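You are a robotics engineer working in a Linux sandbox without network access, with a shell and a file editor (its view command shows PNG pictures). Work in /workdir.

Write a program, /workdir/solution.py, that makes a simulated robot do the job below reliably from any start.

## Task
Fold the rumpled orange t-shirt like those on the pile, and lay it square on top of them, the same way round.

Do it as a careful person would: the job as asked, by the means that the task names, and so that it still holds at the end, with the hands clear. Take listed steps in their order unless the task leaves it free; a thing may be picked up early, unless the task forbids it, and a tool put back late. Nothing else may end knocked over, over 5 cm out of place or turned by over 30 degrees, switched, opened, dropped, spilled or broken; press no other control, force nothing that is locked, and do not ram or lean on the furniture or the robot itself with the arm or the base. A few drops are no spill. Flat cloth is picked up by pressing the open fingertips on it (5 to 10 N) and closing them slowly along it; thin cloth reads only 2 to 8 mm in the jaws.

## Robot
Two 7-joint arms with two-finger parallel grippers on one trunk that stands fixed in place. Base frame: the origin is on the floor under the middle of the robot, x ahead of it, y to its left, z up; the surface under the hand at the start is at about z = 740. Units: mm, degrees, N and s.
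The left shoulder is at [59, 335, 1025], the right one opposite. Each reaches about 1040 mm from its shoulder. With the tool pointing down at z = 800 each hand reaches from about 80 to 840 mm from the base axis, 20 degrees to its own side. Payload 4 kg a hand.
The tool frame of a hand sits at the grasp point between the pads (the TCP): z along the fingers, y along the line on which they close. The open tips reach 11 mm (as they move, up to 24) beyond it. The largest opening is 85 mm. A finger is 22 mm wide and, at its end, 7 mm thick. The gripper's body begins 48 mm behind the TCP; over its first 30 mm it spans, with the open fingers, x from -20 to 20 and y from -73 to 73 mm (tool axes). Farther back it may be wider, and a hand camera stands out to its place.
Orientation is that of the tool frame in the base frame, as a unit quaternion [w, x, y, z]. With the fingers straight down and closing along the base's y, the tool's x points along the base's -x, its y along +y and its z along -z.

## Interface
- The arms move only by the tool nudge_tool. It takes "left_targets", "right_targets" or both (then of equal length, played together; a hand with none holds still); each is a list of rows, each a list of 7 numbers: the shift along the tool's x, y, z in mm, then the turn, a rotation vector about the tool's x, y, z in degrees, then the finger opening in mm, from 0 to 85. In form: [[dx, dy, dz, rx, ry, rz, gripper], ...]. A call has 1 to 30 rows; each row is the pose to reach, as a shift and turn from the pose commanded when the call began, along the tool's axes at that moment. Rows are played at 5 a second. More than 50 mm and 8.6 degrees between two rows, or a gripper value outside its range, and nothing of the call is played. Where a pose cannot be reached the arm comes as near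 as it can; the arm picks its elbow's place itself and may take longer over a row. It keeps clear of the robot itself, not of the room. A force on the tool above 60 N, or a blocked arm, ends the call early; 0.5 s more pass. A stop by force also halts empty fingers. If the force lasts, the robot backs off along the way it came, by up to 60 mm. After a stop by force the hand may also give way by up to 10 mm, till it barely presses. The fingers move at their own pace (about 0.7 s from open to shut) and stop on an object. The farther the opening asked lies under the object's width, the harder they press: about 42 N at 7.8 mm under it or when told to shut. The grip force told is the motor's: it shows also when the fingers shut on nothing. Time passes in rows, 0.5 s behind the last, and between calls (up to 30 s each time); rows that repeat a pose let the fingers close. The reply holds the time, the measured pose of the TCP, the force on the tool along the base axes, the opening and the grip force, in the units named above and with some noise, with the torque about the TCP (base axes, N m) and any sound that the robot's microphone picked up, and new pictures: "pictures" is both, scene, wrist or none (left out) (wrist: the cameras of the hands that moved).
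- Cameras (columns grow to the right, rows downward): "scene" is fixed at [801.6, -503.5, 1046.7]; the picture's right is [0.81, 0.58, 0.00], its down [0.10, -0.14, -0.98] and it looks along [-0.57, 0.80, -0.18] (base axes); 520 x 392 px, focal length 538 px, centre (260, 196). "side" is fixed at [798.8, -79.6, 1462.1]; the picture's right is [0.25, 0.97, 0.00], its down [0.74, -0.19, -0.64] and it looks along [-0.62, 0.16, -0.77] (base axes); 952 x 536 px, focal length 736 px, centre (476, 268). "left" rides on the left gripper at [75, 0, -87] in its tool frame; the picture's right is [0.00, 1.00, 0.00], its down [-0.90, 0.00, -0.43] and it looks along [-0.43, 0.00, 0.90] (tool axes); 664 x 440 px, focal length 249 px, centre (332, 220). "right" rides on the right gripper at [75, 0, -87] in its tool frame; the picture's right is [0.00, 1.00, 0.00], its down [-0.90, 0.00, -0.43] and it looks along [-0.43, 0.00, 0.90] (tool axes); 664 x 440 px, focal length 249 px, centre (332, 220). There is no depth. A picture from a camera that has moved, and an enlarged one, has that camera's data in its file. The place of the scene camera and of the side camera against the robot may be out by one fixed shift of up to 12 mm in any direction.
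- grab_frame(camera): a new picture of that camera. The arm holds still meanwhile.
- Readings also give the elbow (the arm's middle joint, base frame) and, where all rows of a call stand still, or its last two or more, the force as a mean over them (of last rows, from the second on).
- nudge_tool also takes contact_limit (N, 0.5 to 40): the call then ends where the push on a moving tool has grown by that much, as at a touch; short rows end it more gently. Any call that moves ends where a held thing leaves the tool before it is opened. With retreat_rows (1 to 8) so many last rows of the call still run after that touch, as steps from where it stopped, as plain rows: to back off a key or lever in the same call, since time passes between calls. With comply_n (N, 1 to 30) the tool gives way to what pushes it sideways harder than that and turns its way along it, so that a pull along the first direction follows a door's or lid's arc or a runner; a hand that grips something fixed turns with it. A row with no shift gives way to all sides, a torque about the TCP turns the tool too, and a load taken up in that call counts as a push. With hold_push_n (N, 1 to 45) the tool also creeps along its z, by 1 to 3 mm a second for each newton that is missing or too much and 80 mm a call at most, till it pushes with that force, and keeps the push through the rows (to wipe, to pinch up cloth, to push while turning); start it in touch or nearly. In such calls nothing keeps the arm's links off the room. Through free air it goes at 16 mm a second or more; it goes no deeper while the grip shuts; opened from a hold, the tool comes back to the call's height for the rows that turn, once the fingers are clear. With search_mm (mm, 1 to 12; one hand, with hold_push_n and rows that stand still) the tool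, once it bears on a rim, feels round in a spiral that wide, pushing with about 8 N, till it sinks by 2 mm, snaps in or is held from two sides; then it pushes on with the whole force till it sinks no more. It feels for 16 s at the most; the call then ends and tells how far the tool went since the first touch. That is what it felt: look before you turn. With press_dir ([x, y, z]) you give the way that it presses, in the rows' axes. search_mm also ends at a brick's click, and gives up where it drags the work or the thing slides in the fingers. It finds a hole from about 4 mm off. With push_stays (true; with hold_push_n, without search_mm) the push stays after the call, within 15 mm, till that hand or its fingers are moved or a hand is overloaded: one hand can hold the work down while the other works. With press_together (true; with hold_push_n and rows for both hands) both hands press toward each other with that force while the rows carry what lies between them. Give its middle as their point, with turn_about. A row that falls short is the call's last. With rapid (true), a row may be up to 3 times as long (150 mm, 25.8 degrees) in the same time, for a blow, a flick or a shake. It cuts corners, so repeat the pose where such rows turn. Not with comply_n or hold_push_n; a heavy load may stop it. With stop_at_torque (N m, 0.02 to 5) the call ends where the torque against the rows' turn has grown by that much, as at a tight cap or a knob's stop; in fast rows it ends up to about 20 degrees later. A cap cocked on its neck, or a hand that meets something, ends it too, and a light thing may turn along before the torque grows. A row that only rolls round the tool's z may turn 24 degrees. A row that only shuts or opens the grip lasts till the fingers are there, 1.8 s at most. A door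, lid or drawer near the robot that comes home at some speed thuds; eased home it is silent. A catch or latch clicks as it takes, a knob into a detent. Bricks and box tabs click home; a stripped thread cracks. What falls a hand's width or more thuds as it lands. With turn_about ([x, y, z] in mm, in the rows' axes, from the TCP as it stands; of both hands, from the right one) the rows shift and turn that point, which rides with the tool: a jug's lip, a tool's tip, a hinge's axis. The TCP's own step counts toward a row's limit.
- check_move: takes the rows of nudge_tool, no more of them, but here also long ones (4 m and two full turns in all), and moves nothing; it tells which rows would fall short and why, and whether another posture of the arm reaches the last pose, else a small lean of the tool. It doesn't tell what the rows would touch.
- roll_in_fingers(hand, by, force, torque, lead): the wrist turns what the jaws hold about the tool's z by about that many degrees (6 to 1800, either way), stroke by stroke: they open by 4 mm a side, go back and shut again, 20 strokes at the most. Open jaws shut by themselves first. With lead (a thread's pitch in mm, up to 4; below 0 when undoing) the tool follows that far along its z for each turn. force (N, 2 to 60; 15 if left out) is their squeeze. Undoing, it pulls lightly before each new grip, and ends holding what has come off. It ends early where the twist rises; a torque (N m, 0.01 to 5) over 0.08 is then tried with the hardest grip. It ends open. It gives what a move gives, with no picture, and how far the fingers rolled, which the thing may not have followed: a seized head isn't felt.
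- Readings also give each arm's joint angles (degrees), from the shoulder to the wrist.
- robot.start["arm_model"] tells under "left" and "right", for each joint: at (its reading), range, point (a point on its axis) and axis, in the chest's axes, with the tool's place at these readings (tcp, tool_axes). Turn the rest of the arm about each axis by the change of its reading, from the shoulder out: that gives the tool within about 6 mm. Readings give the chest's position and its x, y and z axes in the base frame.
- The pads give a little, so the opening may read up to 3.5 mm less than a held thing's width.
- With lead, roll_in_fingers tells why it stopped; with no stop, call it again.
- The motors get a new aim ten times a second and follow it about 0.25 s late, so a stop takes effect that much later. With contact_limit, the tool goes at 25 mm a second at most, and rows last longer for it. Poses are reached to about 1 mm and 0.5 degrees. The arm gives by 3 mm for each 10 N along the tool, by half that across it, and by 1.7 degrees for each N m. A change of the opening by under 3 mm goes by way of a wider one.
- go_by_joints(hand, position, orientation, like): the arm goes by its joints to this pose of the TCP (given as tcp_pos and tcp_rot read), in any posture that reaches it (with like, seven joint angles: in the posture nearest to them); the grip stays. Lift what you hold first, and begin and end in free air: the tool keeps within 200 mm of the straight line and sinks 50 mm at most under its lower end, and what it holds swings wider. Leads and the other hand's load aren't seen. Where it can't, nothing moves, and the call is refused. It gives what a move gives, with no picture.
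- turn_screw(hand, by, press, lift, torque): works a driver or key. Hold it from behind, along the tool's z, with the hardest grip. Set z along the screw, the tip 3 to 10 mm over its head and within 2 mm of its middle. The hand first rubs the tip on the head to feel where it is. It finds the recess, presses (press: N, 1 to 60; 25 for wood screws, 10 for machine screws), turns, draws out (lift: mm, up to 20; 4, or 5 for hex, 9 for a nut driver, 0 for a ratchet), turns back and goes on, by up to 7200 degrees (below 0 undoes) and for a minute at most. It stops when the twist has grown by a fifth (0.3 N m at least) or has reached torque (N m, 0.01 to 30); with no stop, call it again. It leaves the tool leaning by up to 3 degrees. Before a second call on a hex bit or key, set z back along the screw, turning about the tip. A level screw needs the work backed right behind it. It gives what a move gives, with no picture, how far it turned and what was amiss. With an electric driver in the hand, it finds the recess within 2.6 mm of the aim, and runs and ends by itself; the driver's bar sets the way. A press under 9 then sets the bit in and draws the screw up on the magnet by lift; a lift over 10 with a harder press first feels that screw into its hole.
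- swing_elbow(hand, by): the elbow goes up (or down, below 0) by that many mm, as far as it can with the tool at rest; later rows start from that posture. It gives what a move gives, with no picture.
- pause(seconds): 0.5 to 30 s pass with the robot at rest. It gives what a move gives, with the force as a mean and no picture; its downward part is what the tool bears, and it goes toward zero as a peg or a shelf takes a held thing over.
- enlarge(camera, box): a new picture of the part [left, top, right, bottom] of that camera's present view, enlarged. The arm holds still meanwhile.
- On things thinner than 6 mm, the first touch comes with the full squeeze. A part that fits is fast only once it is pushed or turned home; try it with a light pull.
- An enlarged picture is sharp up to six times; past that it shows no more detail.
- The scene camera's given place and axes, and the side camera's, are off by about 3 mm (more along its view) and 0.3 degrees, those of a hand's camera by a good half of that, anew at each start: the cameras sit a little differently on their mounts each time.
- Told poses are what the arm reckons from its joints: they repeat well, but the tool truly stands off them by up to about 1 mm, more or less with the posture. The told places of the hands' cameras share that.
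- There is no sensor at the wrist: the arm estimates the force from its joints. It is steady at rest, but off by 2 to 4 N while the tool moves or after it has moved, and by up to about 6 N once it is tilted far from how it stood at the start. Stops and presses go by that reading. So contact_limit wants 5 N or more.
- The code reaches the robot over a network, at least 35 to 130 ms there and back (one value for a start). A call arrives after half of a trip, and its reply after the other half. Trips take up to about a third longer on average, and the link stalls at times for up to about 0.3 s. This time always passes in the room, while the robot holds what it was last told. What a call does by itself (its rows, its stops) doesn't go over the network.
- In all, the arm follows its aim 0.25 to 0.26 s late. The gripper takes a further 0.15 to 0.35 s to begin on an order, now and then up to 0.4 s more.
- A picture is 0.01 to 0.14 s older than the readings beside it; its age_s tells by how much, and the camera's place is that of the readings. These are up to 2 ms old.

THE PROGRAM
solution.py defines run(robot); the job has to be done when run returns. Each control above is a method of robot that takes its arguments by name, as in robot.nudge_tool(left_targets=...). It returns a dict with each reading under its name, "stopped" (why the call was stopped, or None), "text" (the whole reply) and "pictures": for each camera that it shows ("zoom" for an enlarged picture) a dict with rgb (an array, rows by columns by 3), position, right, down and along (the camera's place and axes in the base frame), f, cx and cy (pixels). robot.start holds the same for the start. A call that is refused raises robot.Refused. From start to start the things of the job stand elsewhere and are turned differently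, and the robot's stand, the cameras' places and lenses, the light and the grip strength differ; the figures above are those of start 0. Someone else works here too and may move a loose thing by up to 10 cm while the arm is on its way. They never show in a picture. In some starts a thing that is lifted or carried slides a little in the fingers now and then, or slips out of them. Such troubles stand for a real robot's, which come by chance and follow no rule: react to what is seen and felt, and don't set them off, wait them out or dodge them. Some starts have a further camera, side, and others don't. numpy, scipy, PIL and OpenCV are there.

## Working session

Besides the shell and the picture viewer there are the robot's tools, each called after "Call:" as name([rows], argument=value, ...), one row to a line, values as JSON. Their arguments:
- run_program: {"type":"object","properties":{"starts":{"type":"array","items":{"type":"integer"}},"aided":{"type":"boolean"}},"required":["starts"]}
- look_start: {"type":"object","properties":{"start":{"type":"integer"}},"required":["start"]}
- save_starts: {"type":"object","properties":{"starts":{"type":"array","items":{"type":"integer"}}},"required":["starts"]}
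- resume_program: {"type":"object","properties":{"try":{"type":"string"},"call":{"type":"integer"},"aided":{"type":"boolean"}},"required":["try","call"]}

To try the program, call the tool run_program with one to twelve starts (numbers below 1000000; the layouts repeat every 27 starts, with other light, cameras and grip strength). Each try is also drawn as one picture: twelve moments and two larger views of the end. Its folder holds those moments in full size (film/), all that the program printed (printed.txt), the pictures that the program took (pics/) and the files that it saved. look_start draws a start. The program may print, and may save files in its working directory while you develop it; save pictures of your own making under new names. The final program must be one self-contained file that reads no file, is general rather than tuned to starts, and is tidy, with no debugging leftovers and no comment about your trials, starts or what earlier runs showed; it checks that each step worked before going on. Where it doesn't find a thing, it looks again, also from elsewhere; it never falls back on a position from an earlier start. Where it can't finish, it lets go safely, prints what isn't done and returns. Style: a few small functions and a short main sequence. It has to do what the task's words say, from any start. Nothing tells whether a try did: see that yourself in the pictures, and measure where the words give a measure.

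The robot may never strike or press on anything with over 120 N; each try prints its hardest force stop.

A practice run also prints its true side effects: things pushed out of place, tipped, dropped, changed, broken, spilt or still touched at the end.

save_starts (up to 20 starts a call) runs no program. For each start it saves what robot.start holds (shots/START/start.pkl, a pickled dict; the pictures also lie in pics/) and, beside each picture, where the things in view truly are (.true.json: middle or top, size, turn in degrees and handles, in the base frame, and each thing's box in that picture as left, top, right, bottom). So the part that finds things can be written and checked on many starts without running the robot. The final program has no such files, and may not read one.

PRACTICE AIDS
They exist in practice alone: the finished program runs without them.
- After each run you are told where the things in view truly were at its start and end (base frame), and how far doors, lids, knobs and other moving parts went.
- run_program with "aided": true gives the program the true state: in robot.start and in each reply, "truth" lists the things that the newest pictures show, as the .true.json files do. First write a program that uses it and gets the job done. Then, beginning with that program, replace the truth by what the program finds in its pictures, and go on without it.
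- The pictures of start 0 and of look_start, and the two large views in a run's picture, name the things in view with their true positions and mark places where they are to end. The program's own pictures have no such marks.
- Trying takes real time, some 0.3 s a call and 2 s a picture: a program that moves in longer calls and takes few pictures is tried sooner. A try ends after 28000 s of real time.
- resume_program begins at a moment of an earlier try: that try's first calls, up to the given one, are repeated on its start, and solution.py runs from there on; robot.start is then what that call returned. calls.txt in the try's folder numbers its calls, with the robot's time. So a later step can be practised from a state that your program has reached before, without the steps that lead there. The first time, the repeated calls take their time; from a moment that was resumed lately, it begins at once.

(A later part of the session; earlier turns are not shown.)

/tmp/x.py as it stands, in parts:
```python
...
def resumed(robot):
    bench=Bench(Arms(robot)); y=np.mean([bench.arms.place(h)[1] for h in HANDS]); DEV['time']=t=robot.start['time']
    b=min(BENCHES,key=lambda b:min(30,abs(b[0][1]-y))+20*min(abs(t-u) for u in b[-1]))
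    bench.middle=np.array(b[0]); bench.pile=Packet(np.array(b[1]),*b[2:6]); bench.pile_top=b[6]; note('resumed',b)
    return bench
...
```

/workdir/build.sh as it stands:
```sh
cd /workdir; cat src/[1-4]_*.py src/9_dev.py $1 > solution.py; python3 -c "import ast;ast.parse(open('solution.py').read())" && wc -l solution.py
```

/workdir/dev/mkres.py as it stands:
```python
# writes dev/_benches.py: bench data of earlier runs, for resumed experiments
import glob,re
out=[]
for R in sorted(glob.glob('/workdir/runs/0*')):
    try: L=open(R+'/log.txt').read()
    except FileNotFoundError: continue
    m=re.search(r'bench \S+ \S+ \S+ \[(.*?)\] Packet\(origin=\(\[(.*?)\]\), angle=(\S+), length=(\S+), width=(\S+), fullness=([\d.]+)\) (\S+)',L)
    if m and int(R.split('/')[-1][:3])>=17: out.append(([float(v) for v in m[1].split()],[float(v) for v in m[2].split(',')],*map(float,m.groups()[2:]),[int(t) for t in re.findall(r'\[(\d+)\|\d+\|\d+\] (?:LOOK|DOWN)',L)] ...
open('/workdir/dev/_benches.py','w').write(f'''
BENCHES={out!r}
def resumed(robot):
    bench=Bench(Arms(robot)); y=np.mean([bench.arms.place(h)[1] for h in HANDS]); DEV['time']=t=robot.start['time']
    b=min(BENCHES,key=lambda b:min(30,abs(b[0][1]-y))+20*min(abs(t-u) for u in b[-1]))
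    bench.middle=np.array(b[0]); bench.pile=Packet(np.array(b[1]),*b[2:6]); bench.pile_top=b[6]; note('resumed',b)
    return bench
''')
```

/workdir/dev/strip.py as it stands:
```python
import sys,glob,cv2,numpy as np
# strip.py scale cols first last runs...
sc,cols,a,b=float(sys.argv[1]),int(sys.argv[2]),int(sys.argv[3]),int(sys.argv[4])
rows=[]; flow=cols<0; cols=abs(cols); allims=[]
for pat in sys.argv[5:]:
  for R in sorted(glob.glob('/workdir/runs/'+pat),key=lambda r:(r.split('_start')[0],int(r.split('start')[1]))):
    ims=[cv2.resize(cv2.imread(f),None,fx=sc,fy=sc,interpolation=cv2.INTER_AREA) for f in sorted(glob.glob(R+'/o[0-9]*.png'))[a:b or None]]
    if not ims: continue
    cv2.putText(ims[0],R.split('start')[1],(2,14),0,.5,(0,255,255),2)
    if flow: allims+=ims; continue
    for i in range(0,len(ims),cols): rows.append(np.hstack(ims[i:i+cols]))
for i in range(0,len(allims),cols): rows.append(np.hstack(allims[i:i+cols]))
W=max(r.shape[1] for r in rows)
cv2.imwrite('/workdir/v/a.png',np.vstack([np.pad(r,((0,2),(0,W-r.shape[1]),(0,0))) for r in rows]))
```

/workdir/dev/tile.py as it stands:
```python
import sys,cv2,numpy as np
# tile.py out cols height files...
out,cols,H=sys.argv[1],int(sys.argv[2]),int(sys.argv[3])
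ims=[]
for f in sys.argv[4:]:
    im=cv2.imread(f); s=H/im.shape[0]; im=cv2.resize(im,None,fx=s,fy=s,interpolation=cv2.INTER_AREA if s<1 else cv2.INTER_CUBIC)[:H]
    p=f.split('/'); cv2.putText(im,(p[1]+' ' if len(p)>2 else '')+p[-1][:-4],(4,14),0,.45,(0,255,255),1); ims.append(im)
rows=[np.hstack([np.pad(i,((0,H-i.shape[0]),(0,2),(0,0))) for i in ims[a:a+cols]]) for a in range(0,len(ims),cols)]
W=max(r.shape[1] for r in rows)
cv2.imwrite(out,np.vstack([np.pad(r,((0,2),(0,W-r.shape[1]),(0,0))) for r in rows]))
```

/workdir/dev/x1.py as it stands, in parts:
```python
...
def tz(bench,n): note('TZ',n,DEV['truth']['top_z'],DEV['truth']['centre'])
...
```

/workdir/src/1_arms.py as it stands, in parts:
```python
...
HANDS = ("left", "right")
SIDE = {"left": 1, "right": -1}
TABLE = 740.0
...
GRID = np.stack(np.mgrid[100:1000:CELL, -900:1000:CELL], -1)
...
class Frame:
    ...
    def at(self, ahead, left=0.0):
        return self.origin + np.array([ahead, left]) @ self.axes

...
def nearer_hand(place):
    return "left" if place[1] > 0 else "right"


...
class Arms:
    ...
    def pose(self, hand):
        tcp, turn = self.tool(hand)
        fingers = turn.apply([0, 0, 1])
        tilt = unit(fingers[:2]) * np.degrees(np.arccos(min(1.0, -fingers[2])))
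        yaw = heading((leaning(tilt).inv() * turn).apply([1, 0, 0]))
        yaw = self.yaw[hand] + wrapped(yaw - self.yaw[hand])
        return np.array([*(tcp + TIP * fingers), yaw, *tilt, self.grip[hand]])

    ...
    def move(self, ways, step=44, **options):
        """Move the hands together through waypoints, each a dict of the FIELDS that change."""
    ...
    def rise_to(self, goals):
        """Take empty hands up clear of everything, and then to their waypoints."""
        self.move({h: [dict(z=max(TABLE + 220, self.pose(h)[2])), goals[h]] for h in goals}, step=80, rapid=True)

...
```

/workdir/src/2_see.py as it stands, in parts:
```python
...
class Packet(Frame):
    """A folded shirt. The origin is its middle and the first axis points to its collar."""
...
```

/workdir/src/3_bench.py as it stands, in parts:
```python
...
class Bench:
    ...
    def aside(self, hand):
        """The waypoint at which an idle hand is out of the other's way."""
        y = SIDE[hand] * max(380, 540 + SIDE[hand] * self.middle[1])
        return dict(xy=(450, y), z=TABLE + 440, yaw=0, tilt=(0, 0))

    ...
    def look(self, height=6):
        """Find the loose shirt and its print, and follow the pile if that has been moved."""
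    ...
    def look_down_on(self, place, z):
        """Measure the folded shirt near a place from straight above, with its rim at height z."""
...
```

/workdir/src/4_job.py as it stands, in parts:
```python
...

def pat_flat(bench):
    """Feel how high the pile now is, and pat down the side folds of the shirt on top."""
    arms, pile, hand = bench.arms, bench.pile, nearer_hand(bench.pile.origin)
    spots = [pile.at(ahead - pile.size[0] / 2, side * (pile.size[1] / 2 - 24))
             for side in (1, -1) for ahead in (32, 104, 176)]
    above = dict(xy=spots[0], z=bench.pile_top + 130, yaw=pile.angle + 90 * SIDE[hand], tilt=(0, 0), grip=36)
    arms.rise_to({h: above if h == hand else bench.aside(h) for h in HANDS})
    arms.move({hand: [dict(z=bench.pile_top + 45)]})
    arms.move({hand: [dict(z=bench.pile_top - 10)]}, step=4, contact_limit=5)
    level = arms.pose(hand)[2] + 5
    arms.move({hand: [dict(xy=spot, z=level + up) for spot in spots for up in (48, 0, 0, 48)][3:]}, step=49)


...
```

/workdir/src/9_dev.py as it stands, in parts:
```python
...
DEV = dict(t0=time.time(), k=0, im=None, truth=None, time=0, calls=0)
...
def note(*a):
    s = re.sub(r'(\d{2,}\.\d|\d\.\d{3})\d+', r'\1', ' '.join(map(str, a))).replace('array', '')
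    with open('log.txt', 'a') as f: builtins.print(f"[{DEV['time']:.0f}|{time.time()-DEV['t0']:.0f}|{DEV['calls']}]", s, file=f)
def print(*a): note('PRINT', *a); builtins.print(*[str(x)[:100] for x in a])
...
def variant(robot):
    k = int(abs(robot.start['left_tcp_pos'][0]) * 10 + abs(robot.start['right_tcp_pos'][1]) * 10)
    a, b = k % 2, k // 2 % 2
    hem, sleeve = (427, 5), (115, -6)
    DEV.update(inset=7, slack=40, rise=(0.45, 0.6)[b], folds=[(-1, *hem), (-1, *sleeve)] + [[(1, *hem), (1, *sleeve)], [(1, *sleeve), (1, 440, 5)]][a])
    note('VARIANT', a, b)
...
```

Call:
run_program(starts=[1,2,3,5,7,8,9,14,15,19,23,25], aided=true)

```text
start 1: the program ran to its end; ended at 244 s after 108 calls; force stops 0; side effects: none; picture: runs/026_start1/film.png
truly, at the start (base frame, mm): orange t-shirt middle [441.0, 24.0, 764.0], its own corners (two of the hem, then the upper outer ends) [[372.0, 33.0, 741.0], [398.0, 28.0, 742.0], [460.0, -30.0, 741.0], [400.0, 150.0, 741.0]], the middle of its top edge [499.0, 58.0, 742.0], 21% lying open; folded orange t-shirt middle [424.0, 302.0, 771.0], turned -105.0 degrees; folded orange t-shirt middle [434.0, 301.0, 750.0], turned -108.0 degrees; green plug middle [471.0, -441.0, 746.0], turned -90.0 degrees
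truly, at the end (base frame, mm): orange t-shirt middle [414.0, 304.0, 795.0], its own corners (two of the hem, then the upper outer ends) [[529.0, 288.0, 788.0], [485.0, 233.0, 794.0], [373.0, 282.0, 791.0], [405.0, 394.0, 798.0]], the middle of its top edge [529.0, 274.0, 786.0], 27% lying open; folded orange t-shirt middle [424.0, 302.0, 771.0], turned -105.0 degrees; folded orange t-shirt middle [434.0, 301.0, 750.0], turned -108.0 degrees
truly, parts that move: brown mailer right inner wall turns from 90 (shut) to 0 (open) degrees: 0 at the start, 0 to 0 on the way, 0 at the end; brown mailer right wall top turns from 90 (shut) to 0 (open) degrees: 0 at the start, 0 to 0 on the way, 0 at the end; brown mailer right outer wall turns from 90 (shut) to 0 (open) degrees: -0 at the start, -0 to -0 on the way, -0 at the end; brown mailer right front ear turns from 90 (shut) to 0 (open) degrees: -0 at the start, -0 to -0 on the way, -0 at the end; brown mailer right back ear turns from 90 (shut) to 0 (open) degrees: 0 at the start, 0 to 0 on the way, 0 at the end; brown mailer right lid wing turns from 90 (shut) to 0 (open) degrees: 0 at the start, 0 to 0 on the way, 0 at the end

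start 2: the program ran to its end; ended at 336 s after 150 calls; force stops 0; side effects: none; picture: runs/026_start2/film.png
truly, at the start (base frame, mm): orange t-shirt middle [551.0, 86.0, 764.0], its own corners (two of the hem, then the upper outer ends) [[487.0, 58.0, 741.0], [511.0, 68.0, 742.0], [594.0, 49.0, 741.0], [451.0, 173.0, 741.0]], the middle of its top edge [583.0, 145.0, 742.0], 21% lying open; folded orange t-shirt middle [504.0, 452.0, 771.0], turned -112.0 degrees; folded orange t-shirt middle [514.0, 455.0, 750.0], turned -114.0 degrees
truly, at the end (base frame, mm): orange t-shirt middle [496.0, 450.0, 794.0], its own corners (two of the hem, then the upper outer ends) [[605.0, 431.0, 792.0], [577.0, 373.0, 793.0], [440.0, 388.0, 791.0], [525.0, 558.0, 788.0]], the middle of its top edge [603.0, 393.0, 789.0], 28% lying open; folded orange t-shirt middle [504.0, 452.0, 771.0], turned -112.0 degrees

start 3: the program ran to its end; ended at 198 s after 92 calls; force stops 0; side effects: none; picture: runs/026_start3/film.png
truly, at the start (base frame, mm): orange t-shirt middle [444.0, 299.0, 764.0], its own corners (two of the hem, then the upper outer ends) [[379.0, 273.0, 741.0], [404.0, 282.0, 742.0], [486.0, 261.0, 741.0], [346.0, 388.0, 741.0]], the middle of its top edge [478.0, 357.0, 742.0], 20% lying open; green plug middle [521.0, -141.0, 746.0], turned -90.0 degrees; folded orange t-shirt middle [541.0, 629.0, 771.0], turned -103.0 degrees; folded orange t-shirt middle [551.0, 626.0, 750.0], turned -106.0 degrees
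truly, at the end (base frame, mm): orange t-shirt middle [503.0, 197.0, 749.0], its own corners (two of the hem, then the upper outer ends) [[699.0, 357.0, 742.0], [760.0, 158.0, 764.0], [379.0, 114.0, 754.0], [370.0, 236.0, 749.0]], the middle of its top edge [291.0, 190.0, 742.0], 55% lying open
Setback: the sides are not folded straight
Not done: the shirt does not lie neatly folded on the pile.

start 5: the program ran to its end; ended at 235 s after 107 calls; force stops 0; side effects: none; picture: runs/026_start5/film.png
truly, at the start (base frame, mm): orange t-shirt middle [446.0, 75.0, 764.0], its own corners (two of the hem, then the upper outer ends) [[380.0, 53.0, 741.0], [405.0, 61.0, 742.0], [486.0, 35.0, 741.0], [354.0, 171.0, 741.0]], the middle of its top edge [483.0, 131.0, 742.0], 21% lying open; folded orange t-shirt middle [377.0, 320.0, 771.0], turned -90.0 degrees; folded orange t-shirt middle [386.0, 323.0, 750.0], turned -92.0 degrees; green plug middle [471.0, -441.0, 746.0], turned -90.0 degrees
truly, at the end (base frame, mm): orange t-shirt middle [371.0, 329.0, 794.0], its own corners (two of the hem, then the upper outer ends) [[503.0, 365.0, 801.0], [496.0, 262.0, 806.0], [320.0, 255.0, 787.0], [337.0, 409.0, 791.0]], the middle of its top edge [477.0, 329.0, 791.0], 27% lying open; folded orange t-shirt middle [377.0, 320.0, 771.0], turned -90.0 degrees; folded orange t-shirt middle [386.0, 323.0, 750.0], turned -92.0 degrees
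truly, parts that move: brown mailer right inner wall turns from 90 (shut) to 0 (open) degrees: 0 at the start, 0 to 0 on the way, 0 at the end; brown mailer right wall top turns from 90 (shut) to 0 (open) degrees: 0 at the start, 0 to 0 on the way, 0 at the end; brown mailer right front ear turns from 90 (shut) to 0 (open) degrees: -0 at the start, -0 to -0 on the way, -0 at the end; brown mailer right outer wall turns from 90 (shut) to 0 (open) degrees: -0 at the start, -0 to -0 on the way, -0 at the end; brown mailer right back ear turns from 90 (shut) to 0 (open) degrees: 0 at the start, 0 to 0 on the way, 0 at the end; brown mailer right lid wing turns from 90 (shut) to 0 (open) degrees: 0 at the start, 0 to 0 on the way, 0 at the end; brown mailer back wall turns from 90 (shut) to 0 (open) degrees: -0 at the start, -0 to -0 on the way, -0 at the end; brown mailer lid turns from 90 (shut) to 0 (open) degrees: -0 at the start, -0 to -0 on the way, -0 at the end

start 7: the program ran to its end; ended at 224 s after 106 calls; force stops 0; side effects: none; picture: runs/026_start7/film.png
truly, at the start (base frame, mm): orange t-shirt middle [559.0, 86.0, 764.0], its own corners (two of the hem, then the upper outer ends) [[491.0, 72.0, 741.0], [517.0, 76.0, 742.0], [594.0, 42.0, 741.0], [479.0, 192.0, 741.0]], the middle of its top edge [603.0, 137.0, 742.0], 21% lying open; folded orange t-shirt middle [462.0, 475.0, 771.0], turned -90.0 degrees; folded orange t-shirt middle [471.0, 479.0, 750.0], turned -92.0 degrees
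truly, at the end (base frame, mm): orange t-shirt middle [445.0, 474.0, 795.0], its own corners (two of the hem, then the upper outer ends) [[580.0, 507.0, 803.0], [566.0, 447.0, 794.0], [429.0, 407.0, 790.0], [398.0, 575.0, 792.0]], the middle of its top edge [552.0, 478.0, 796.0], 27% lying open; folded orange t-shirt middle [462.0, 475.0, 771.0], turned -90.0 degrees; folded orange t-shirt middle [471.0, 479.0, 750.0], turned -92.0 degrees
truly, parts that move: brown mailer right inner wall turns from 90 (shut) to 0 (open) degrees: 0 at the start, 0 to 0 on the way, 0 at the end; brown mailer right wall top turns from 90 (shut) to 0 (open) degrees: 0 at the start, 0 to 0 on the way, 0 at the end; brown mailer right front ear turns from 90 (shut) to 0 (open) degrees: -0 at the start, -0 to -0 on the way, -0 at the end; brown mailer right outer wall turns from 90 (shut) to 0 (open) degrees: -0 at the start, -0 to -0 on the way, -0 at the end; brown mailer right back ear turns from 90 (shut) to 0 (open) degrees: 0 at the start, 0 to 0 on the way, 0 at the end; brown mailer front wall turns from 90 (shut) to 0 (open) degrees: 0 at the start, 0 to 0 on the way, 0 at the end; brown mailer right lid wing turns from 90 (shut) to 0 (open) degrees: 0 at the start, 0 to 0 on the way, 0 at the end; brown mailer back wall turns from 90 (shut) to 0 (open) degrees: -0 at the start, -0 to -0 on the way, -0 at the end

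start 8: the program ran to its end; ended at 179 s after 82 calls; force stops 0; side effects: none; picture: runs/026_start8/film.png
truly, at the start (base frame, mm): orange t-shirt middle [551.0, -149.0, 764.0], its own corners (two of the hem, then the upper outer ends) [[490.0, -181.0, 741.0], [513.0, -170.0, 742.0], [597.0, -182.0, 741.0], [445.0, -70.0, 741.0]], the middle of its top edge [579.0, -87.0, 742.0], 21% lying open; folded orange t-shirt middle [529.0, 209.0, 771.0], turned -64.0 degrees; folded orange t-shirt middle [536.0, 217.0, 750.0], turned -67.0 degrees; green plug middle [571.0, -591.0, 746.0], turned -90.0 degrees
truly, at the end (base frame, mm): orange t-shirt middle [528.0, -252.0, 749.0], its own corners (two of the hem, then the upper outer ends) [[714.0, -81.0, 742.0], [784.0, -266.0, 758.0], [450.0, -354.0, 753.0], [415.0, -260.0, 767.0]], the middle of its top edge [315.0, -261.0, 742.0], 54% lying open
Setback: the sides are not folded straight
Not done: the shirt does not lie neatly folded on the pile.

start 9: the program ran to its end; ended at 349 s after 150 calls; force stops 0; side effects: none; picture: runs/026_start9/film.png
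truly, at the start (base frame, mm): orange t-shirt middle [566.0, 96.0, 764.0], its own corners (two of the hem, then the upper outer ends) [[500.0, 77.0, 741.0], [525.0, 83.0, 742.0], [605.0, 55.0, 741.0], [478.0, 195.0, 741.0]], the middle of its top edge [606.0, 151.0, 742.0], 20% lying open; green plug middle [571.0, -391.0, 746.0], turned -90.0 degrees; folded orange t-shirt middle [489.0, 441.0, 771.0], turned -79.0 degrees; folded orange t-shirt middle [501.0, 454.0, 750.0], turned -82.0 degrees
truly, at the end (base frame, mm): orange t-shirt middle [479.0, 445.0, 795.0], its own corners (two of the hem, then the upper outer ends) [[596.0, 507.0, 795.0], [614.0, 408.0, 796.0], [479.0, 376.0, 794.0], [451.0, 437.0, 787.0]], the middle of its top edge [579.0, 473.0, 789.0], 27% lying open; folded orange t-shirt middle [489.0, 441.0, 771.0], turned -79.0 degrees
truly, parts that move: brown mailer right inner wall turns from 90 (shut) to 0 (open) degrees: 0 at the start, 0 to 0 on the way, 0 at the end; brown mailer right wall top turns from 90 (shut) to 0 (open) degrees: 0 at the start, 0 to 0 on the way, 0 at the end; brown mailer right front ear turns from 90 (shut) to 0 (open) degrees: -0 at the start, -0 to -0 on the way, -0 at the end; brown mailer right outer wall turns from 90 (shut) to 0 (open) degrees: -0 at the start, -0 to -0 on the way, -0 at the end; brown mailer right back ear turns from 90 (shut) to 0 (open) degrees: 0 at the start, 0 to 0 on the way, 0 at the end; brown mailer right lid wing turns from 90 (shut) to 0 (open) degrees: 0 at the start, 0 to 0 on the way, 0 at the end; brown mailer back wall turns from 90 (shut) to 0 (open) degrees: -0 at the start, -0 to -0 on the way, -0 at the end; brown mailer lid turns from 90 (shut) to 0 (open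) degrees: -0 at the start, -0 to -0 on the way, -0 at the end

start 14: the program ran to its end; ended at 257 s after 110 calls; force stops 0; side effects: none; picture: runs/026_start14/film.png
truly, at the start (base frame, mm): orange t-shirt middle [549.0, -193.0, 764.0], its own corners (two of the hem, then the upper outer ends) [[480.0, -191.0, 741.0], [506.0, -193.0, 742.0], [573.0, -244.0, 741.0], [496.0, -72.0, 741.0]], the middle of its top edge [604.0, -153.0, 742.0], 21% lying open; folded orange t-shirt middle [506.0, 69.0, 771.0], turned -95.0 degrees; folded orange t-shirt middle [515.0, 68.0, 750.0], turned -97.0 degrees
truly, at the end (base frame, mm): orange t-shirt middle [506.0, 77.0, 796.0], its own corners (two of the hem, then the upper outer ends) [[605.0, 86.0, 783.0], [605.0, 20.0, 799.0], [481.0, 26.0, 791.0], [490.0, 158.0, 791.0]], the middle of its top edge [574.0, 73.0, 817.0], 24% lying open; folded orange t-shirt middle [506.0, 69.0, 771.0], turned -95.0 degrees; folded orange t-shirt middle [515.0, 68.0, 750.0], turned -97.0 degrees
truly, parts that move: brown mailer right inner wall turns from 90 (shut) to 0 (open) degrees: 0 at the start, 0 to 0 on the way, 0 at the end; brown mailer right wall top turns from 90 (shut) to 0 (open) degrees: 0 at the start, 0 to 0 on the way, 0 at the end; brown mailer right outer wall turns from 90 (shut) to 0 (open) degrees: -0 at the start, -0 to -0 on the way, -0 at the end; brown mailer right front ear turns from 90 (shut) to 0 (open) degrees: -0 at the start, -0 to -0 on the way, -0 at the end; brown mailer right back ear turns from 90 (shut) to 0 (open) degrees: 0 at the start, 0 to 0 on the way, 0 at the end; brown mailer right lid wing turns from 90 (shut) to 0 (open) degrees: 0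 at the start, 0 to 0 on the way, 0 at the end; brown mailer back wall turns from 90 (shut) to 0 (open) degrees: -0 at the start, -0 to -0 on the way, -0 at the end; brown mailer lid turns from 90 (shut) to 0 (open) degrees: -0 at the start, -0 to -0 on the way, -0 at the end

start 15: the program ran to its end; ended at 246 s after 109 calls; force stops 0; side effects: none; picture: runs/026_start15/film.png
truly, at the start (base frame, mm): orange t-shirt middle [607.0, -165.0, 764.0], its own corners (two of the hem, then the upper outer ends) [[548.0, -201.0, 741.0], [570.0, -189.0, 742.0], [655.0, -196.0, 741.0], [497.0, -92.0, 741.0]], the middle of its top edge [631.0, -102.0, 742.0], 20% lying open; folded orange t-shirt middle [559.0, 105.0, 771.0], turned -63.0 degrees; folded orange t-shirt middle [566.0, 113.0, 750.0], turned -66.0 degrees
truly, at the end (base frame, mm): orange t-shirt middle [565.0, 101.0, 796.0], its own corners (two of the hem, then the upper outer ends) [[650.0, 152.0, 792.0], [680.0, 115.0, 792.0], [554.0, 72.0, 786.0], [504.0, 158.0, 793.0]], the middle of its top edge [652.0, 139.0, 790.0], 24% lying open; folded orange t-shirt middle [559.0, 105.0, 771.0], turned -63.0 degrees; folded orange t-shirt middle [566.0, 113.0, 750.0], turned -66.0 degrees
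truly, parts that move: brown mailer right inner wall turns from 90 (shut) to 0 (open) degrees: 0 at the start, 0 to 0 on the way, 0 at the end; brown mailer right wall top turns from 90 (shut) to 0 (open) degrees: 0 at the start, 0 to 0 on the way, 0 at the end; brown mailer right back ear turns from 90 (shut) to 0 (open) degrees: 0 at the start, 0 to 0 on the way, 0 at the end; brown mailer right outer wall turns from 90 (shut) to 0 (open) degrees: -0 at the start, -0 to -0 on the way, -0 at the end; brown mailer right lid wing turns from 90 (shut) to 0 (open) degrees: 0 at the start, 0 to 0 on the way, 0 at the end; brown mailer right front ear turns from 90 (shut) to 0 (open) degrees: -0 at the start, -0 to -0 on the way, -0 at the end; brown mailer back wall turns from 90 (shut) to 0 (open) degrees: -0 at the start, -0 to -0 on the way, -0 at the end

start 19: the program ran to its end; ended at 245 s after 107 calls; force stops 0; side effects: none; picture: runs/026_start19/film.png
truly, at the start (base frame, mm): orange t-shirt middle [594.0, -81.0, 764.0], its own corners (two of the hem, then the upper outer ends) [[526.0, -68.0, 741.0], [551.0, -74.0, 742.0], [609.0, -136.0, 741.0], [561.0, 47.0, 741.0]], the middle of its top edge [654.0, -51.0, 742.0], 21% lying open; folded orange t-shirt middle [531.0, 227.0, 771.0], turned -79.0 degrees; folded orange t-shirt middle [542.0, 239.0, 750.0], turned -82.0 degrees
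truly, at the end (base frame, mm): orange t-shirt middle [526.0, 232.0, 796.0], its own corners (two of the hem, then the upper outer ends) [[635.0, 262.0, 797.0], [643.0, 226.0, 801.0], [503.0, 210.0, 790.0], [471.0, 285.0, 790.0]], the middle of its top edge [616.0, 228.0, 815.0], 24% lying open; folded orange t-shirt middle [531.0, 227.0, 771.0], turned -79.0 degrees; folded orange t-shirt middle [542.0, 239.0, 750.0], turned -82.0 degrees
truly, parts that move: brown mailer right inner wall turns from 90 (shut) to 0 (open) degrees: 0 at the start, 0 to 0 on the way, 0 at the end; brown mailer right wall top turns from 90 (shut) to 0 (open) degrees: 0 at the start, 0 to 0 on the way, 0 at the end; brown mailer right front ear turns from 90 (shut) to 0 (open) degrees: -0 at the start, -0 to -0 on the way, -0 at the end; brown mailer right outer wall turns from 90 (shut) to 0 (open) degrees: -0 at the start, -0 to -0 on the way, -0 at the end; brown mailer right back ear turns from 90 (shut) to 0 (open) degrees: 0 at the start, 0 to 0 on the way, 0 at the end; brown mailer right lid wing turns from 90 (shut) to 0 (open) degrees: 0 at the start, 0 to 0 on the way, 0 at the end; brown mailer back wall turns from 90 (shut) to 0 (open) degrees: -0 at the start, -0 to -0 on the way, -0 at the end; brown mailer lid turns from 90 (shut) to 0 (open) degrees: -0 at the start, -0 to -0 on the way, -0 at the end

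start 23: the program ran to its end; ended at 174 s after 92 calls; force stops 0; side effects: none; picture: runs/026_start23/film.png
truly, at the start (base frame, mm): orange t-shirt middle [568.0, 95.0, 764.0], its own corners (two of the hem, then the upper outer ends) [[503.0, 70.0, 741.0], [527.0, 78.0, 742.0], [609.0, 57.0, 741.0], [472.0, 186.0, 741.0]], the middle of its top edge [603.0, 152.0, 742.0], 21% lying open; folded orange t-shirt middle [582.0, 455.0, 771.0], turned -74.0 degrees; green plug middle [571.0, -391.0, 746.0], turned -90.0 degrees
truly, at the end (base frame, mm): orange t-shirt middle [535.0, 0.0, 749.0], its own corners (two of the hem, then the upper outer ends) [[743.0, 134.0, 742.0], [789.0, -7.0, 762.0], [430.0, -63.0, 760.0], [434.0, 22.0, 756.0]], the middle of its top edge [322.0, -17.0, 742.0], 51% lying open
Trying again: a side did not stay folded
Setback: the sides are not folded straight
Not done: the shirt does not lie neatly folded on the pile.

start 25: the program ran to its end; ended at 201 s after 98 calls; force stops 0; side effects: none; picture: runs/026_start25/film.png
truly, at the start (base frame, mm): orange t-shirt middle [611.0, -21.0, 764.0], its own corners (two of the hem, then the upper outer ends) [[542.0, -20.0, 741.0], [568.0, -21.0, 742.0], [636.0, -72.0, 741.0], [556.0, 99.0, 741.0]], the middle of its top edge [665.0, 20.0, 742.0], 21% lying open; green plug middle [621.0, -441.0, 746.0], turned -90.0 degrees
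truly, at the end (base frame, mm): orange t-shirt middle [586.0, -5.0, 750.0], its own corners (two of the hem, then the upper outer ends) [[779.0, 162.0, 744.0], [836.0, -22.0, 768.0], [459.0, -89.0, 757.0], [478.0, 32.0, 751.0]], the middle of its top edge [374.0, -14.0, 742.0], 53% lying open
truly, parts that move: brown mailer right inner wall turns from 90 (shut) to 0 (open) degrees: 0 at the start, 0 to 0 on the way, 0 at the end
While spreading the shirt: the fingers shut on nothing
While spreading the shirt: the fingers shut on nothing
Setback: the sides are not folded straight
Not done: the shirt does not lie neatly folded on the pile.
```

```bash
cd /workdir; cat > dev/sum.py <<'EOF'
import sys,glob,re
for R in sorted(glob.glob('/workdir/runs/'+sys.argv[1]+'_*'),key=lambda r:int(r.split('start')[1])):
    L=open(R+'/log.txt').read(); v=re.search(r'VARIANT (.*)',L); D=re.findall(r'DOWN \d+ \[Packet.*?size=\((.*?)\), fullness=([\d.]+)',L)
    print(R.split('start')[1].rjust(4),'v',v and v[1],'lays',len(re.findall(r'\] hem ',L))-1,'pk',*[f"{d[0]} {d[1][:4]}" for d in D[1::3]],'|',*re.findall(r'result (.*)',L),'| z',*re.findall(r"top_z': (\d+)",L)[-2:],'F',max(abs(float(x)) for f in re.findall(r' F\[(.*?)\]',L) for x in f.split(',')))
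EOF
python3 dev/sum.py 026; rm -f v/a.png; python3 - <<'EOF'
import glob,os
fs=[]
for s in (1,2,5,7,9,14,15,19):
    o=sorted(glob.glob(f'/workdir/runs/026_start{s}/o*.png')); fs+=[o[-5],o[-2],o[-1]]
fs+=[sorted(glob.glob(f'/workdir/runs/026_start{s}/o*.png'))[-1] for s in (3,8,23,25)]
os.system('python3 dev/tile.py v/a.png 6 300 '+' '.join(fs))
EOF
```

```text
   1 v 0 1 lays 3 pk [234.9, 205.2] 0.86 | [4.9 6.1] [3.7 9.7] 0.869 0.388 | z 787 817 F 9.4
   2 v 0 1 lays 7 pk [231.7, 209.8] 0.90 | [4.4 6.4] [5.8 8.7] 0.900 -1.207 | z 780 816 F 8.7
   3 v 1 0 lays 4 pk | | z 783 783 F 7.5
   5 v 0 0 lays 3 pk [230.4, 210. ] 0.89 | [4.1 7.3] [ 2.8 11.4] 0.891 -0.429 | z 784 815 F 10.3
   7 v 0 0 lays 3 pk [234.3, 204.4] 0.86 | [9.5 2.3] [13.4  4. ] 0.839 1.532 | z 797 823 F 7.3
   8 v 1 1 lays 3 pk | | z 785 785 F 9.3
   9 v 0 0 lays 7 pk [234.4, 214. ] 0.90 | [1.6 8.6] [1.  9.2] 0.854 1.885 | z 778 819 F 7.9
  14 v 0 1 lays 3 pk [219.9, 205.6] 0.92 | [-4.5  9.6] [-10.2   5.1] 0.886 -1.978 | z 800 844 F 7.4
  15 v 0 1 lays 3 pk [221.2, 198.1] 0.90 | [3.3 2.8] [-1.3  0.9] 0.888 0.216 | z 790 824 F 8.9
  19 v 0 0 lays 3 pk [226., 184.] 0.94 | [0.6 0.2] [-3.  -4.6] 0.912 -0.200 | z 794 836 F 7.6
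  23 v 1 1 lays 3 pk | | z 787 787 F 8.4
  25 v 1 0 lays 5 pk | | z 783 784 F 8.1
```

View /workdir/v/a.png

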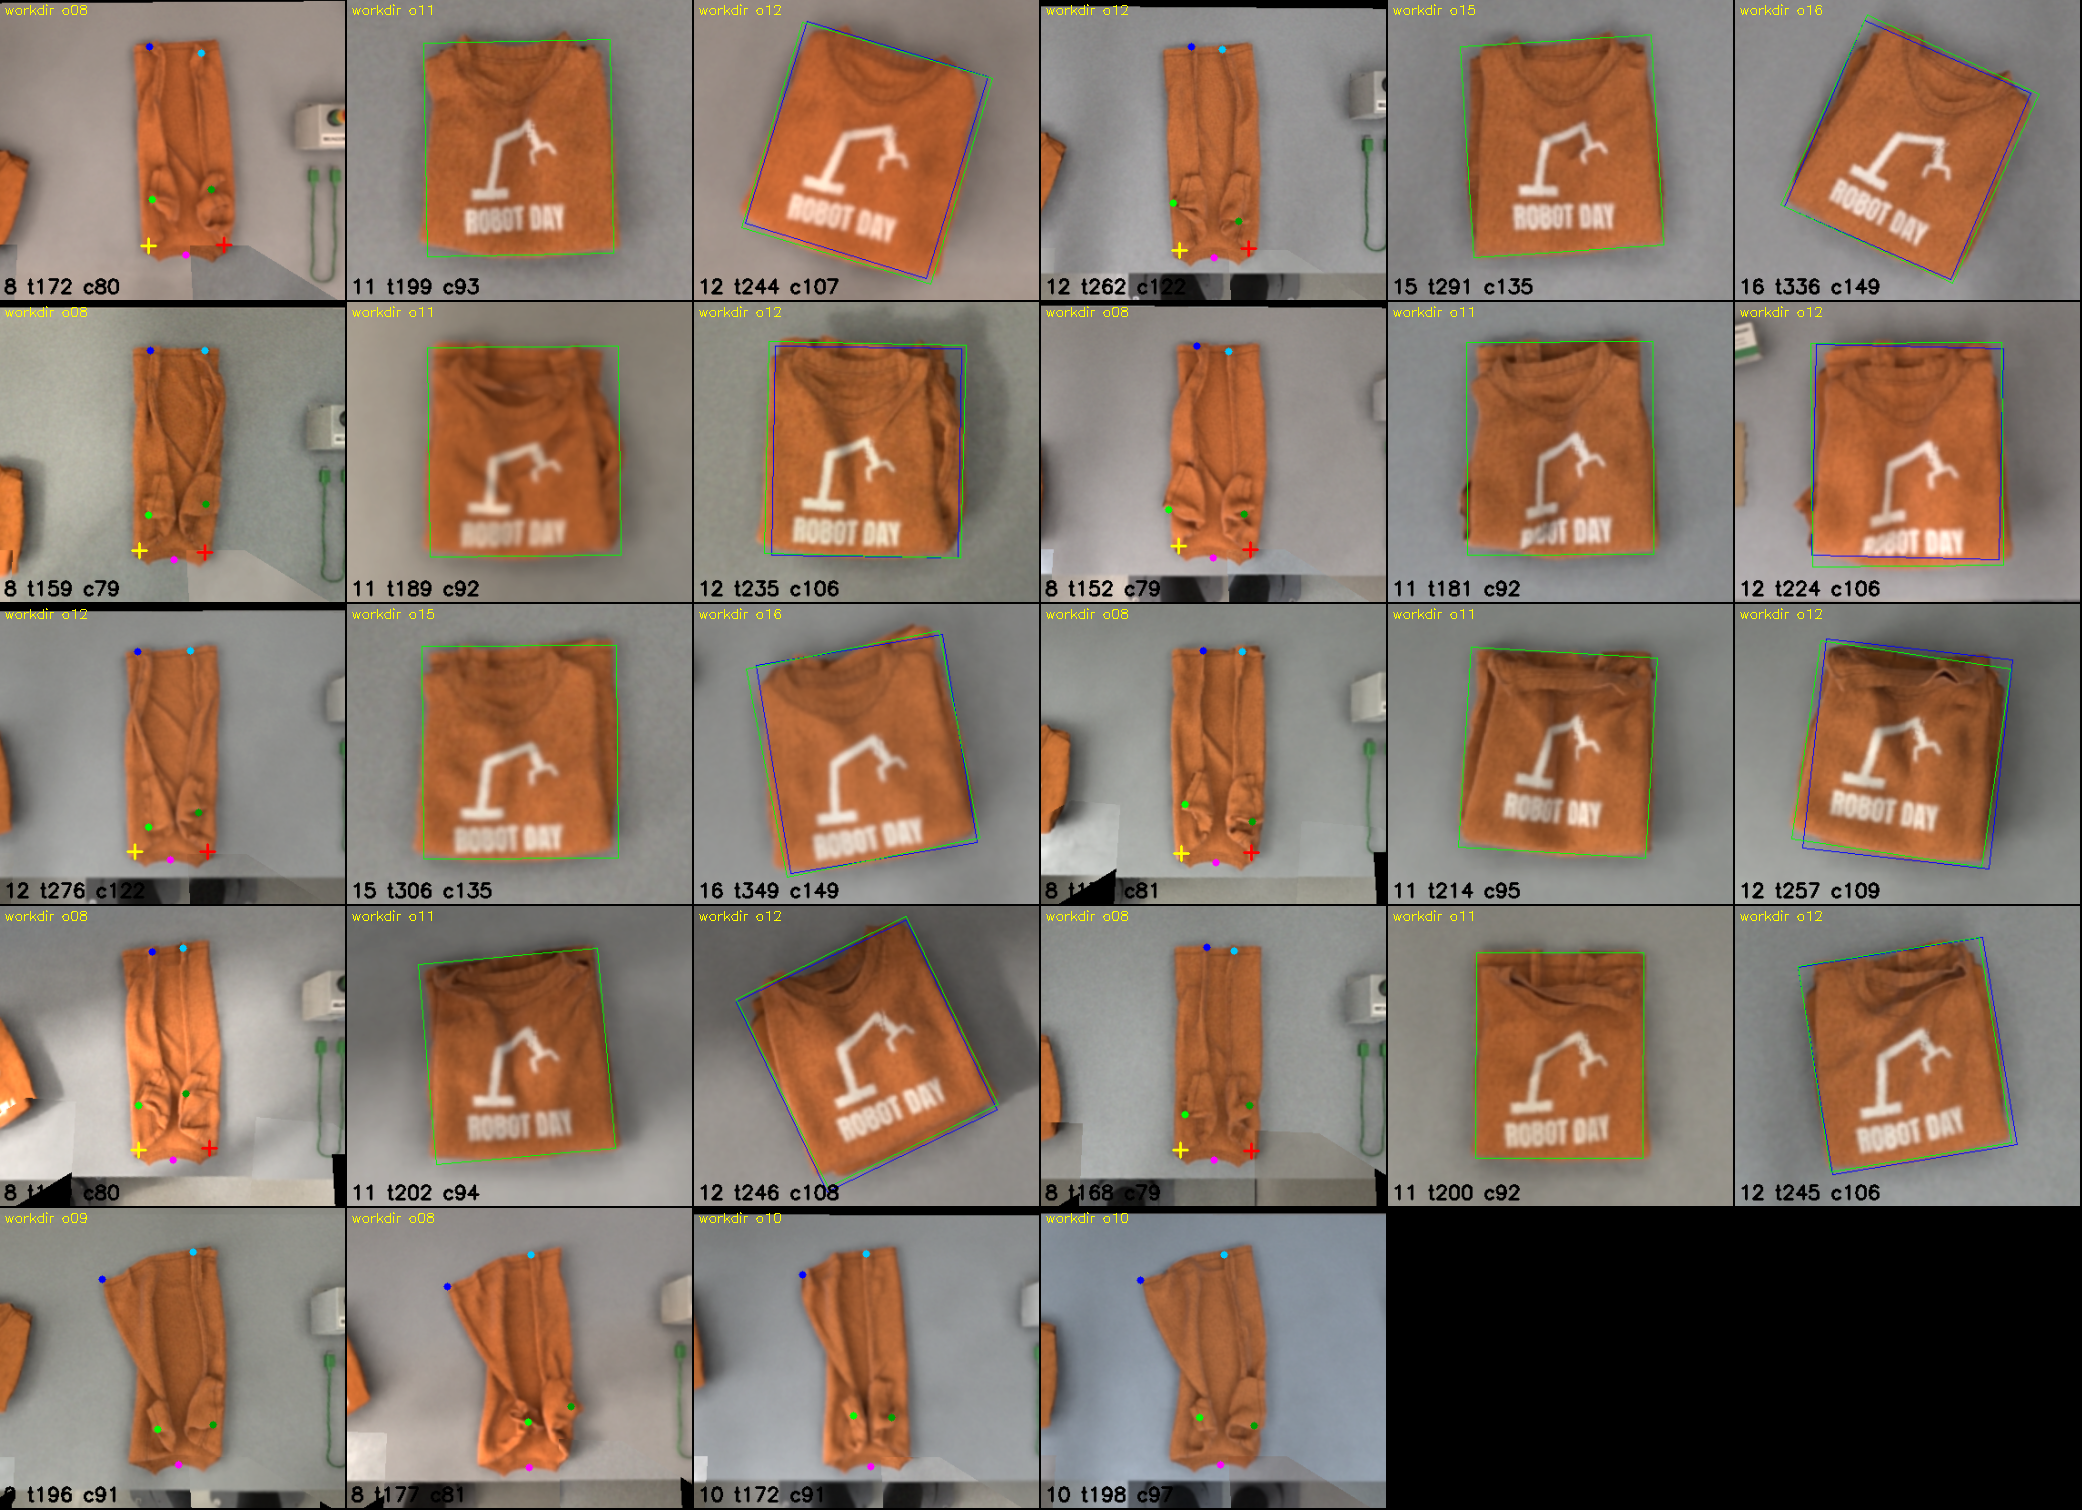

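```bash
cd /workdir; grep "LOOK\|DOWN" runs/026_start14/log.txt | cut -c1-40 | tail -5; grep "LOOK" runs/026_start19/log.txt | cut -c1-40 | tail -2; python3 - <<'EOF'
s=open('dev/mkres.py').read()
s=s.replace(r"length=(\S+), width=(\S+), fullness",r"size=\(\[\s*([\d.]+)\s*,\s*([\d.]+)\s*\]\), fullness").replace("Packet(np.array(b[1]),*b[2:6])","Packet(np.array(b[1]),b[2],np.array(b[3:5]),b[5])")
open('dev/mkres.py','w').write(s)
import sys; sys.path.insert(0,'dev'); from ed import *
put('pat_flat','''
def smooth(bench, packet, floor):
    """Feel how high a folded shirt is, stroke its collar out flat and pat down its side folds."""
    arms, hand, (end, edge) = bench.arms, nearer_hand(packet.origin), packet.size / 2
    spots = [(ahead - end, side * (edge - 24)) for side in (1, -1) for ahead in (32, 104, 176)]
    above = dict(xy=packet.at(*spots[0]), z=floor + 130, yaw=packet.angle + 90 * SIDE[hand], tilt=(0, 0), grip=36)
    arms.rise_to({h: above if h == hand else bench.aside(h) for h in HANDS})
    arms.move({hand: [dict(z=floor + 40)]})
    arms.move({hand: [dict(z=max(floor - 15, TABLE))]}, step=4, contact_limit=5)
    level = arms.pose(hand)[2] + 5
    note("level", level)  #dev
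    strokes = [(end + ahead, lane, up) for lane in (35, -35) for ahead, up in ((-100, 55), (-90, DEV["up"]), (-10, DEV["up"]), (5, 55))]
    pats = [(*spot, up) for spot in spots[1:] for up in (48, 0, 0, 48)]
    arms.move({hand: [dict(xy=packet.at(ahead, left), z=level + up)
                      for ahead, left, up in [(*spots[0], 48)] + strokes + pats]}, step=49)
''')
sub("    pat_flat(bench)\n","    smooth(bench, bench.pile, bench.pile_top)\n")
s=open('src/9_dev.py').read()
s=s.replace("rise=(0.45, 0.6)[b], folds=[(-1, *hem), (-1, *sleeve)] + [[(1, *hem), (1, *sleeve)], [(1, *sleeve), (1, 440, 5)]][a])","rise=0.62, up=12, folds=[(s, *f) for s in (-1, 1) for f in (hem, sleeve)])")
open('src/9_dev.py','w').write(s)
EOF
python3 dev/mkres.py; sed -n '1,10p' dev/x1.py > dev/x0.py; echo "def tz(bench,n): note('TZ',n,{k:DEV['truth'][k] for k in ('top_z','centre','neck')})" >> dev/x0.py; grep -h -A2 contact_limit runs/026_start{1,5,14}/log.txt | tail -3 | cut -c1-150
cat dev/_benches.py dev/x0.py > /tmp/x.py; cat >> /tmp/x.py <<'EOF'
@guarded
def run(robot):
    bench=resumed(robot); bench.look(15)
    for _ in range(2):
        p=bench.look_down_on(GRID[bench.shirt].mean(0),TABLE+12); tz(bench,'before'); smooth(bench,p,TABLE)
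    p=bench.look_down_on(p.origin,TABLE+12); tz(bench,'after')
EOF
sh build.sh /tmp/x.py
```

```text
[178|983|81] LOOK 8 {'lies_open': 0.52, 
[209|1230|91] LOOK 9 {'lies_open': 0.25,
[211|1233|93] DOWN 10 [Packet(origin=([5
[214|1236|95] DOWN 11 [Packet(origin=([ 
[257|1535|109] DOWN 12 [Packet(origin=([
[168|911|79] LOOK 8 {'lies_open': 0.49, 
[194|1167|88] LOOK 9 {'lies_open': 0.25,
[248|1486|106]  . nudge ['contact_limit'] ["stopped in row 10 (left hand): the force on the tool changed by as much as was asked; the commanded pose n
      l: [433 156 790  83   0   0  36] F[-2.0, -1.3, 2.6] w35.5 g0.5 q[-4, 41, -43, 110, 40, 45, -145] 
      r: [ 452 -892 1179    0   14  -19   30] F[-1.1, 5.3, 3.7] w30.0 g0.1 q[-64, 43, -43, 25, 35, 94, 47]
905 solution.py
```

Call:
resume_program(try="026_start14", call=91, aided=true)

```text
start 14: the program ran to its end; ended at 260 s after 20 calls; force stops 0; side effects: none; picture: runs/027_start14/film.png
truly, at the start (base frame, mm): orange t-shirt middle [549.0, -193.0, 764.0], its own corners (two of the hem, then the upper outer ends) [[480.0, -191.0, 741.0], [506.0, -193.0, 742.0], [573.0, -244.0, 741.0], [496.0, -72.0, 741.0]], the middle of its top edge [604.0, -153.0, 742.0], 21% lying open; folded orange t-shirt middle [506.0, 69.0, 771.0], turned -95.0 degrees; folded orange t-shirt middle [515.0, 68.0, 750.0], turned -97.0 degrees
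truly, at the end (base frame, mm): orange t-shirt middle [678.0, -362.0, 753.0], its own corners (two of the hem, then the upper outer ends) [[785.0, -340.0, 747.0], [785.0, -415.0, 755.0], [659.0, -411.0, 749.0], [645.0, -281.0, 749.0]], the middle of its top edge [796.0, -367.0, 748.0], 27% lying open
```

```bash
cd /workdir; cat > dev/v.sh <<'EOF'
cd /workdir; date; rm -f v/a.png; R=$(ls runs | tail -${1:-1}); python3 dev/strip.py 1 6 ${2:-1} 0 $R; for r in $R; do grep -h "DOWN\|PRINT\|CRASH\|TZ\|level" runs/$r/log.txt | sed "s/{'centre.*//" | cut -c1-150; done
EOF
sh dev/v.sh
```

```text
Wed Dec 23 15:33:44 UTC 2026
[216|523|6] DOWN 2 [Packet(origin=([ 678.9, -358.9]), angle=-3.501, size=([220.7, 205.6]), fullness=0.919)] 
[216|523|6] TZ before {'top_z': 800.0, 'centre': [676.0, -362.0, 755.0], 'neck': [743.0, -367.0, 768.0]}
[222|541|9] level 754.4
[238|598|13] DOWN 3 [Packet(origin=([ 687.7, -361.1]), angle=-4.079, size=([236. , 204.9]), fullness=0.889)] 
[238|598|13] TZ before {'top_z': 781.0, 'centre': [678.0, -362.0, 753.0], 'neck': [796.0, -368.0, 749.0]}
[245|612|16] level 755.2
[260|663|20] DOWN 4 [Packet(origin=([ 686. , -359.4]), angle=-3.370, size=([236. , 205.2]), fullness=0.889)] 
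[260|663|20] TZ after {'top_z': 777.0, 'centre': [678.0, -362.0, 753.0], 'neck': [796.0, -367.0, 748.0]}
```

View /workdir/v/a.png

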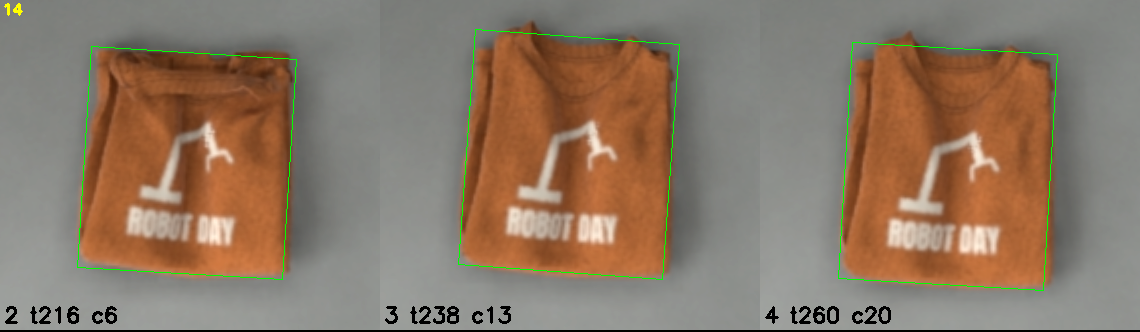

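```bash
cd /workdir; rm -f v/a.png; python3 dev/strip.py 0.65 8 0 8 026_start2 026_start9 026_start25; grep -h "\] hem\|flat?" runs/026_start{2,9}/log.txt | cut -c1-130
```

```text
[24|30|11] hem 0.521 Frame(origin=([535.7,  -3.1]), angle=86) area 30852.0 print 0.0 False True
[47|203|21] hem 0.545 Frame(origin=([682.5, -23.5]), angle=-150) area 30956.0 print 148.0 False False
[75|517|32] hem 0.852 Frame(origin=([498.2, -89.7]), angle=104) area 76816.0 print 0.0 False False
[105|809|43] hem 0.738 Frame(origin=([468.7, -51.6]), angle=158) area 67012.0 print 708.0 False False
[127|948|53] hem 0.758 Frame(origin=([ 461. , -127.7]), angle=58) area 70780.0 print 0.0 False True
[151|1193|64] hem 0.849 Frame(origin=([601.8,  30. ]), angle=-174) area 114504.0 print 5596.0 False False
[175|1333|75] hem 0.993 Frame(origin=([649.8,  12.7]), angle=-178) area 119896.0 print 0.0 False False
[202|1472|86] hem 1.005 Frame(origin=([775. ,   5.5]), angle=-180) area 161988.0 print 0.0 True False
[202|1472|86] flat? 0.0 0.0 [([473. ,  59.5]), ([477. , -46.5])] Frame(origin=([300.,  -1.]), angle=0.960)
[24|33|11] hem 0.526 Frame(origin=([537.3,   7.1]), angle=78) area 31500.0 print 0.0 False True
[52|234|21] hem 0.564 Frame(origin=([684.7, -44.5]), angle=-150) area 32028.0 print 76.0 False False
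[81|542|32] hem 0.818 Frame(origin=([498.7, -94.2]), angle=102) area 83660.0 print 0.0 False False
[112|805|43] hem 0.718 Frame(origin=([462.5, 159.6]), angle=-120) area 70084.0 print 0.0 False False
[139|1033|53] hem 0.779 Frame(origin=([456.2, -69.2]), angle=32) area 80072.0 print 7936.0 False True
[165|1200|64] hem 0.822 Frame(origin=([605.6,   0. ]), angle=-178) area 109680.0 print 5788.0 False False
[192|1369|75] hem 0.988 Frame(origin=([637. , -24.1]), angle=178) area 117292.0 print 0.0 False False
[218|1476|86] hem 1.002 Frame(origin=([773.2,  -7.2]), angle=-178) area 166136.0 print 0.0 True False
[218|1476|86] flat? 0.0 0.0 [([475.1,  46.3]), ([473.2, -63.7])] Frame(origin=([299., -15.]), angle=0.713)
```

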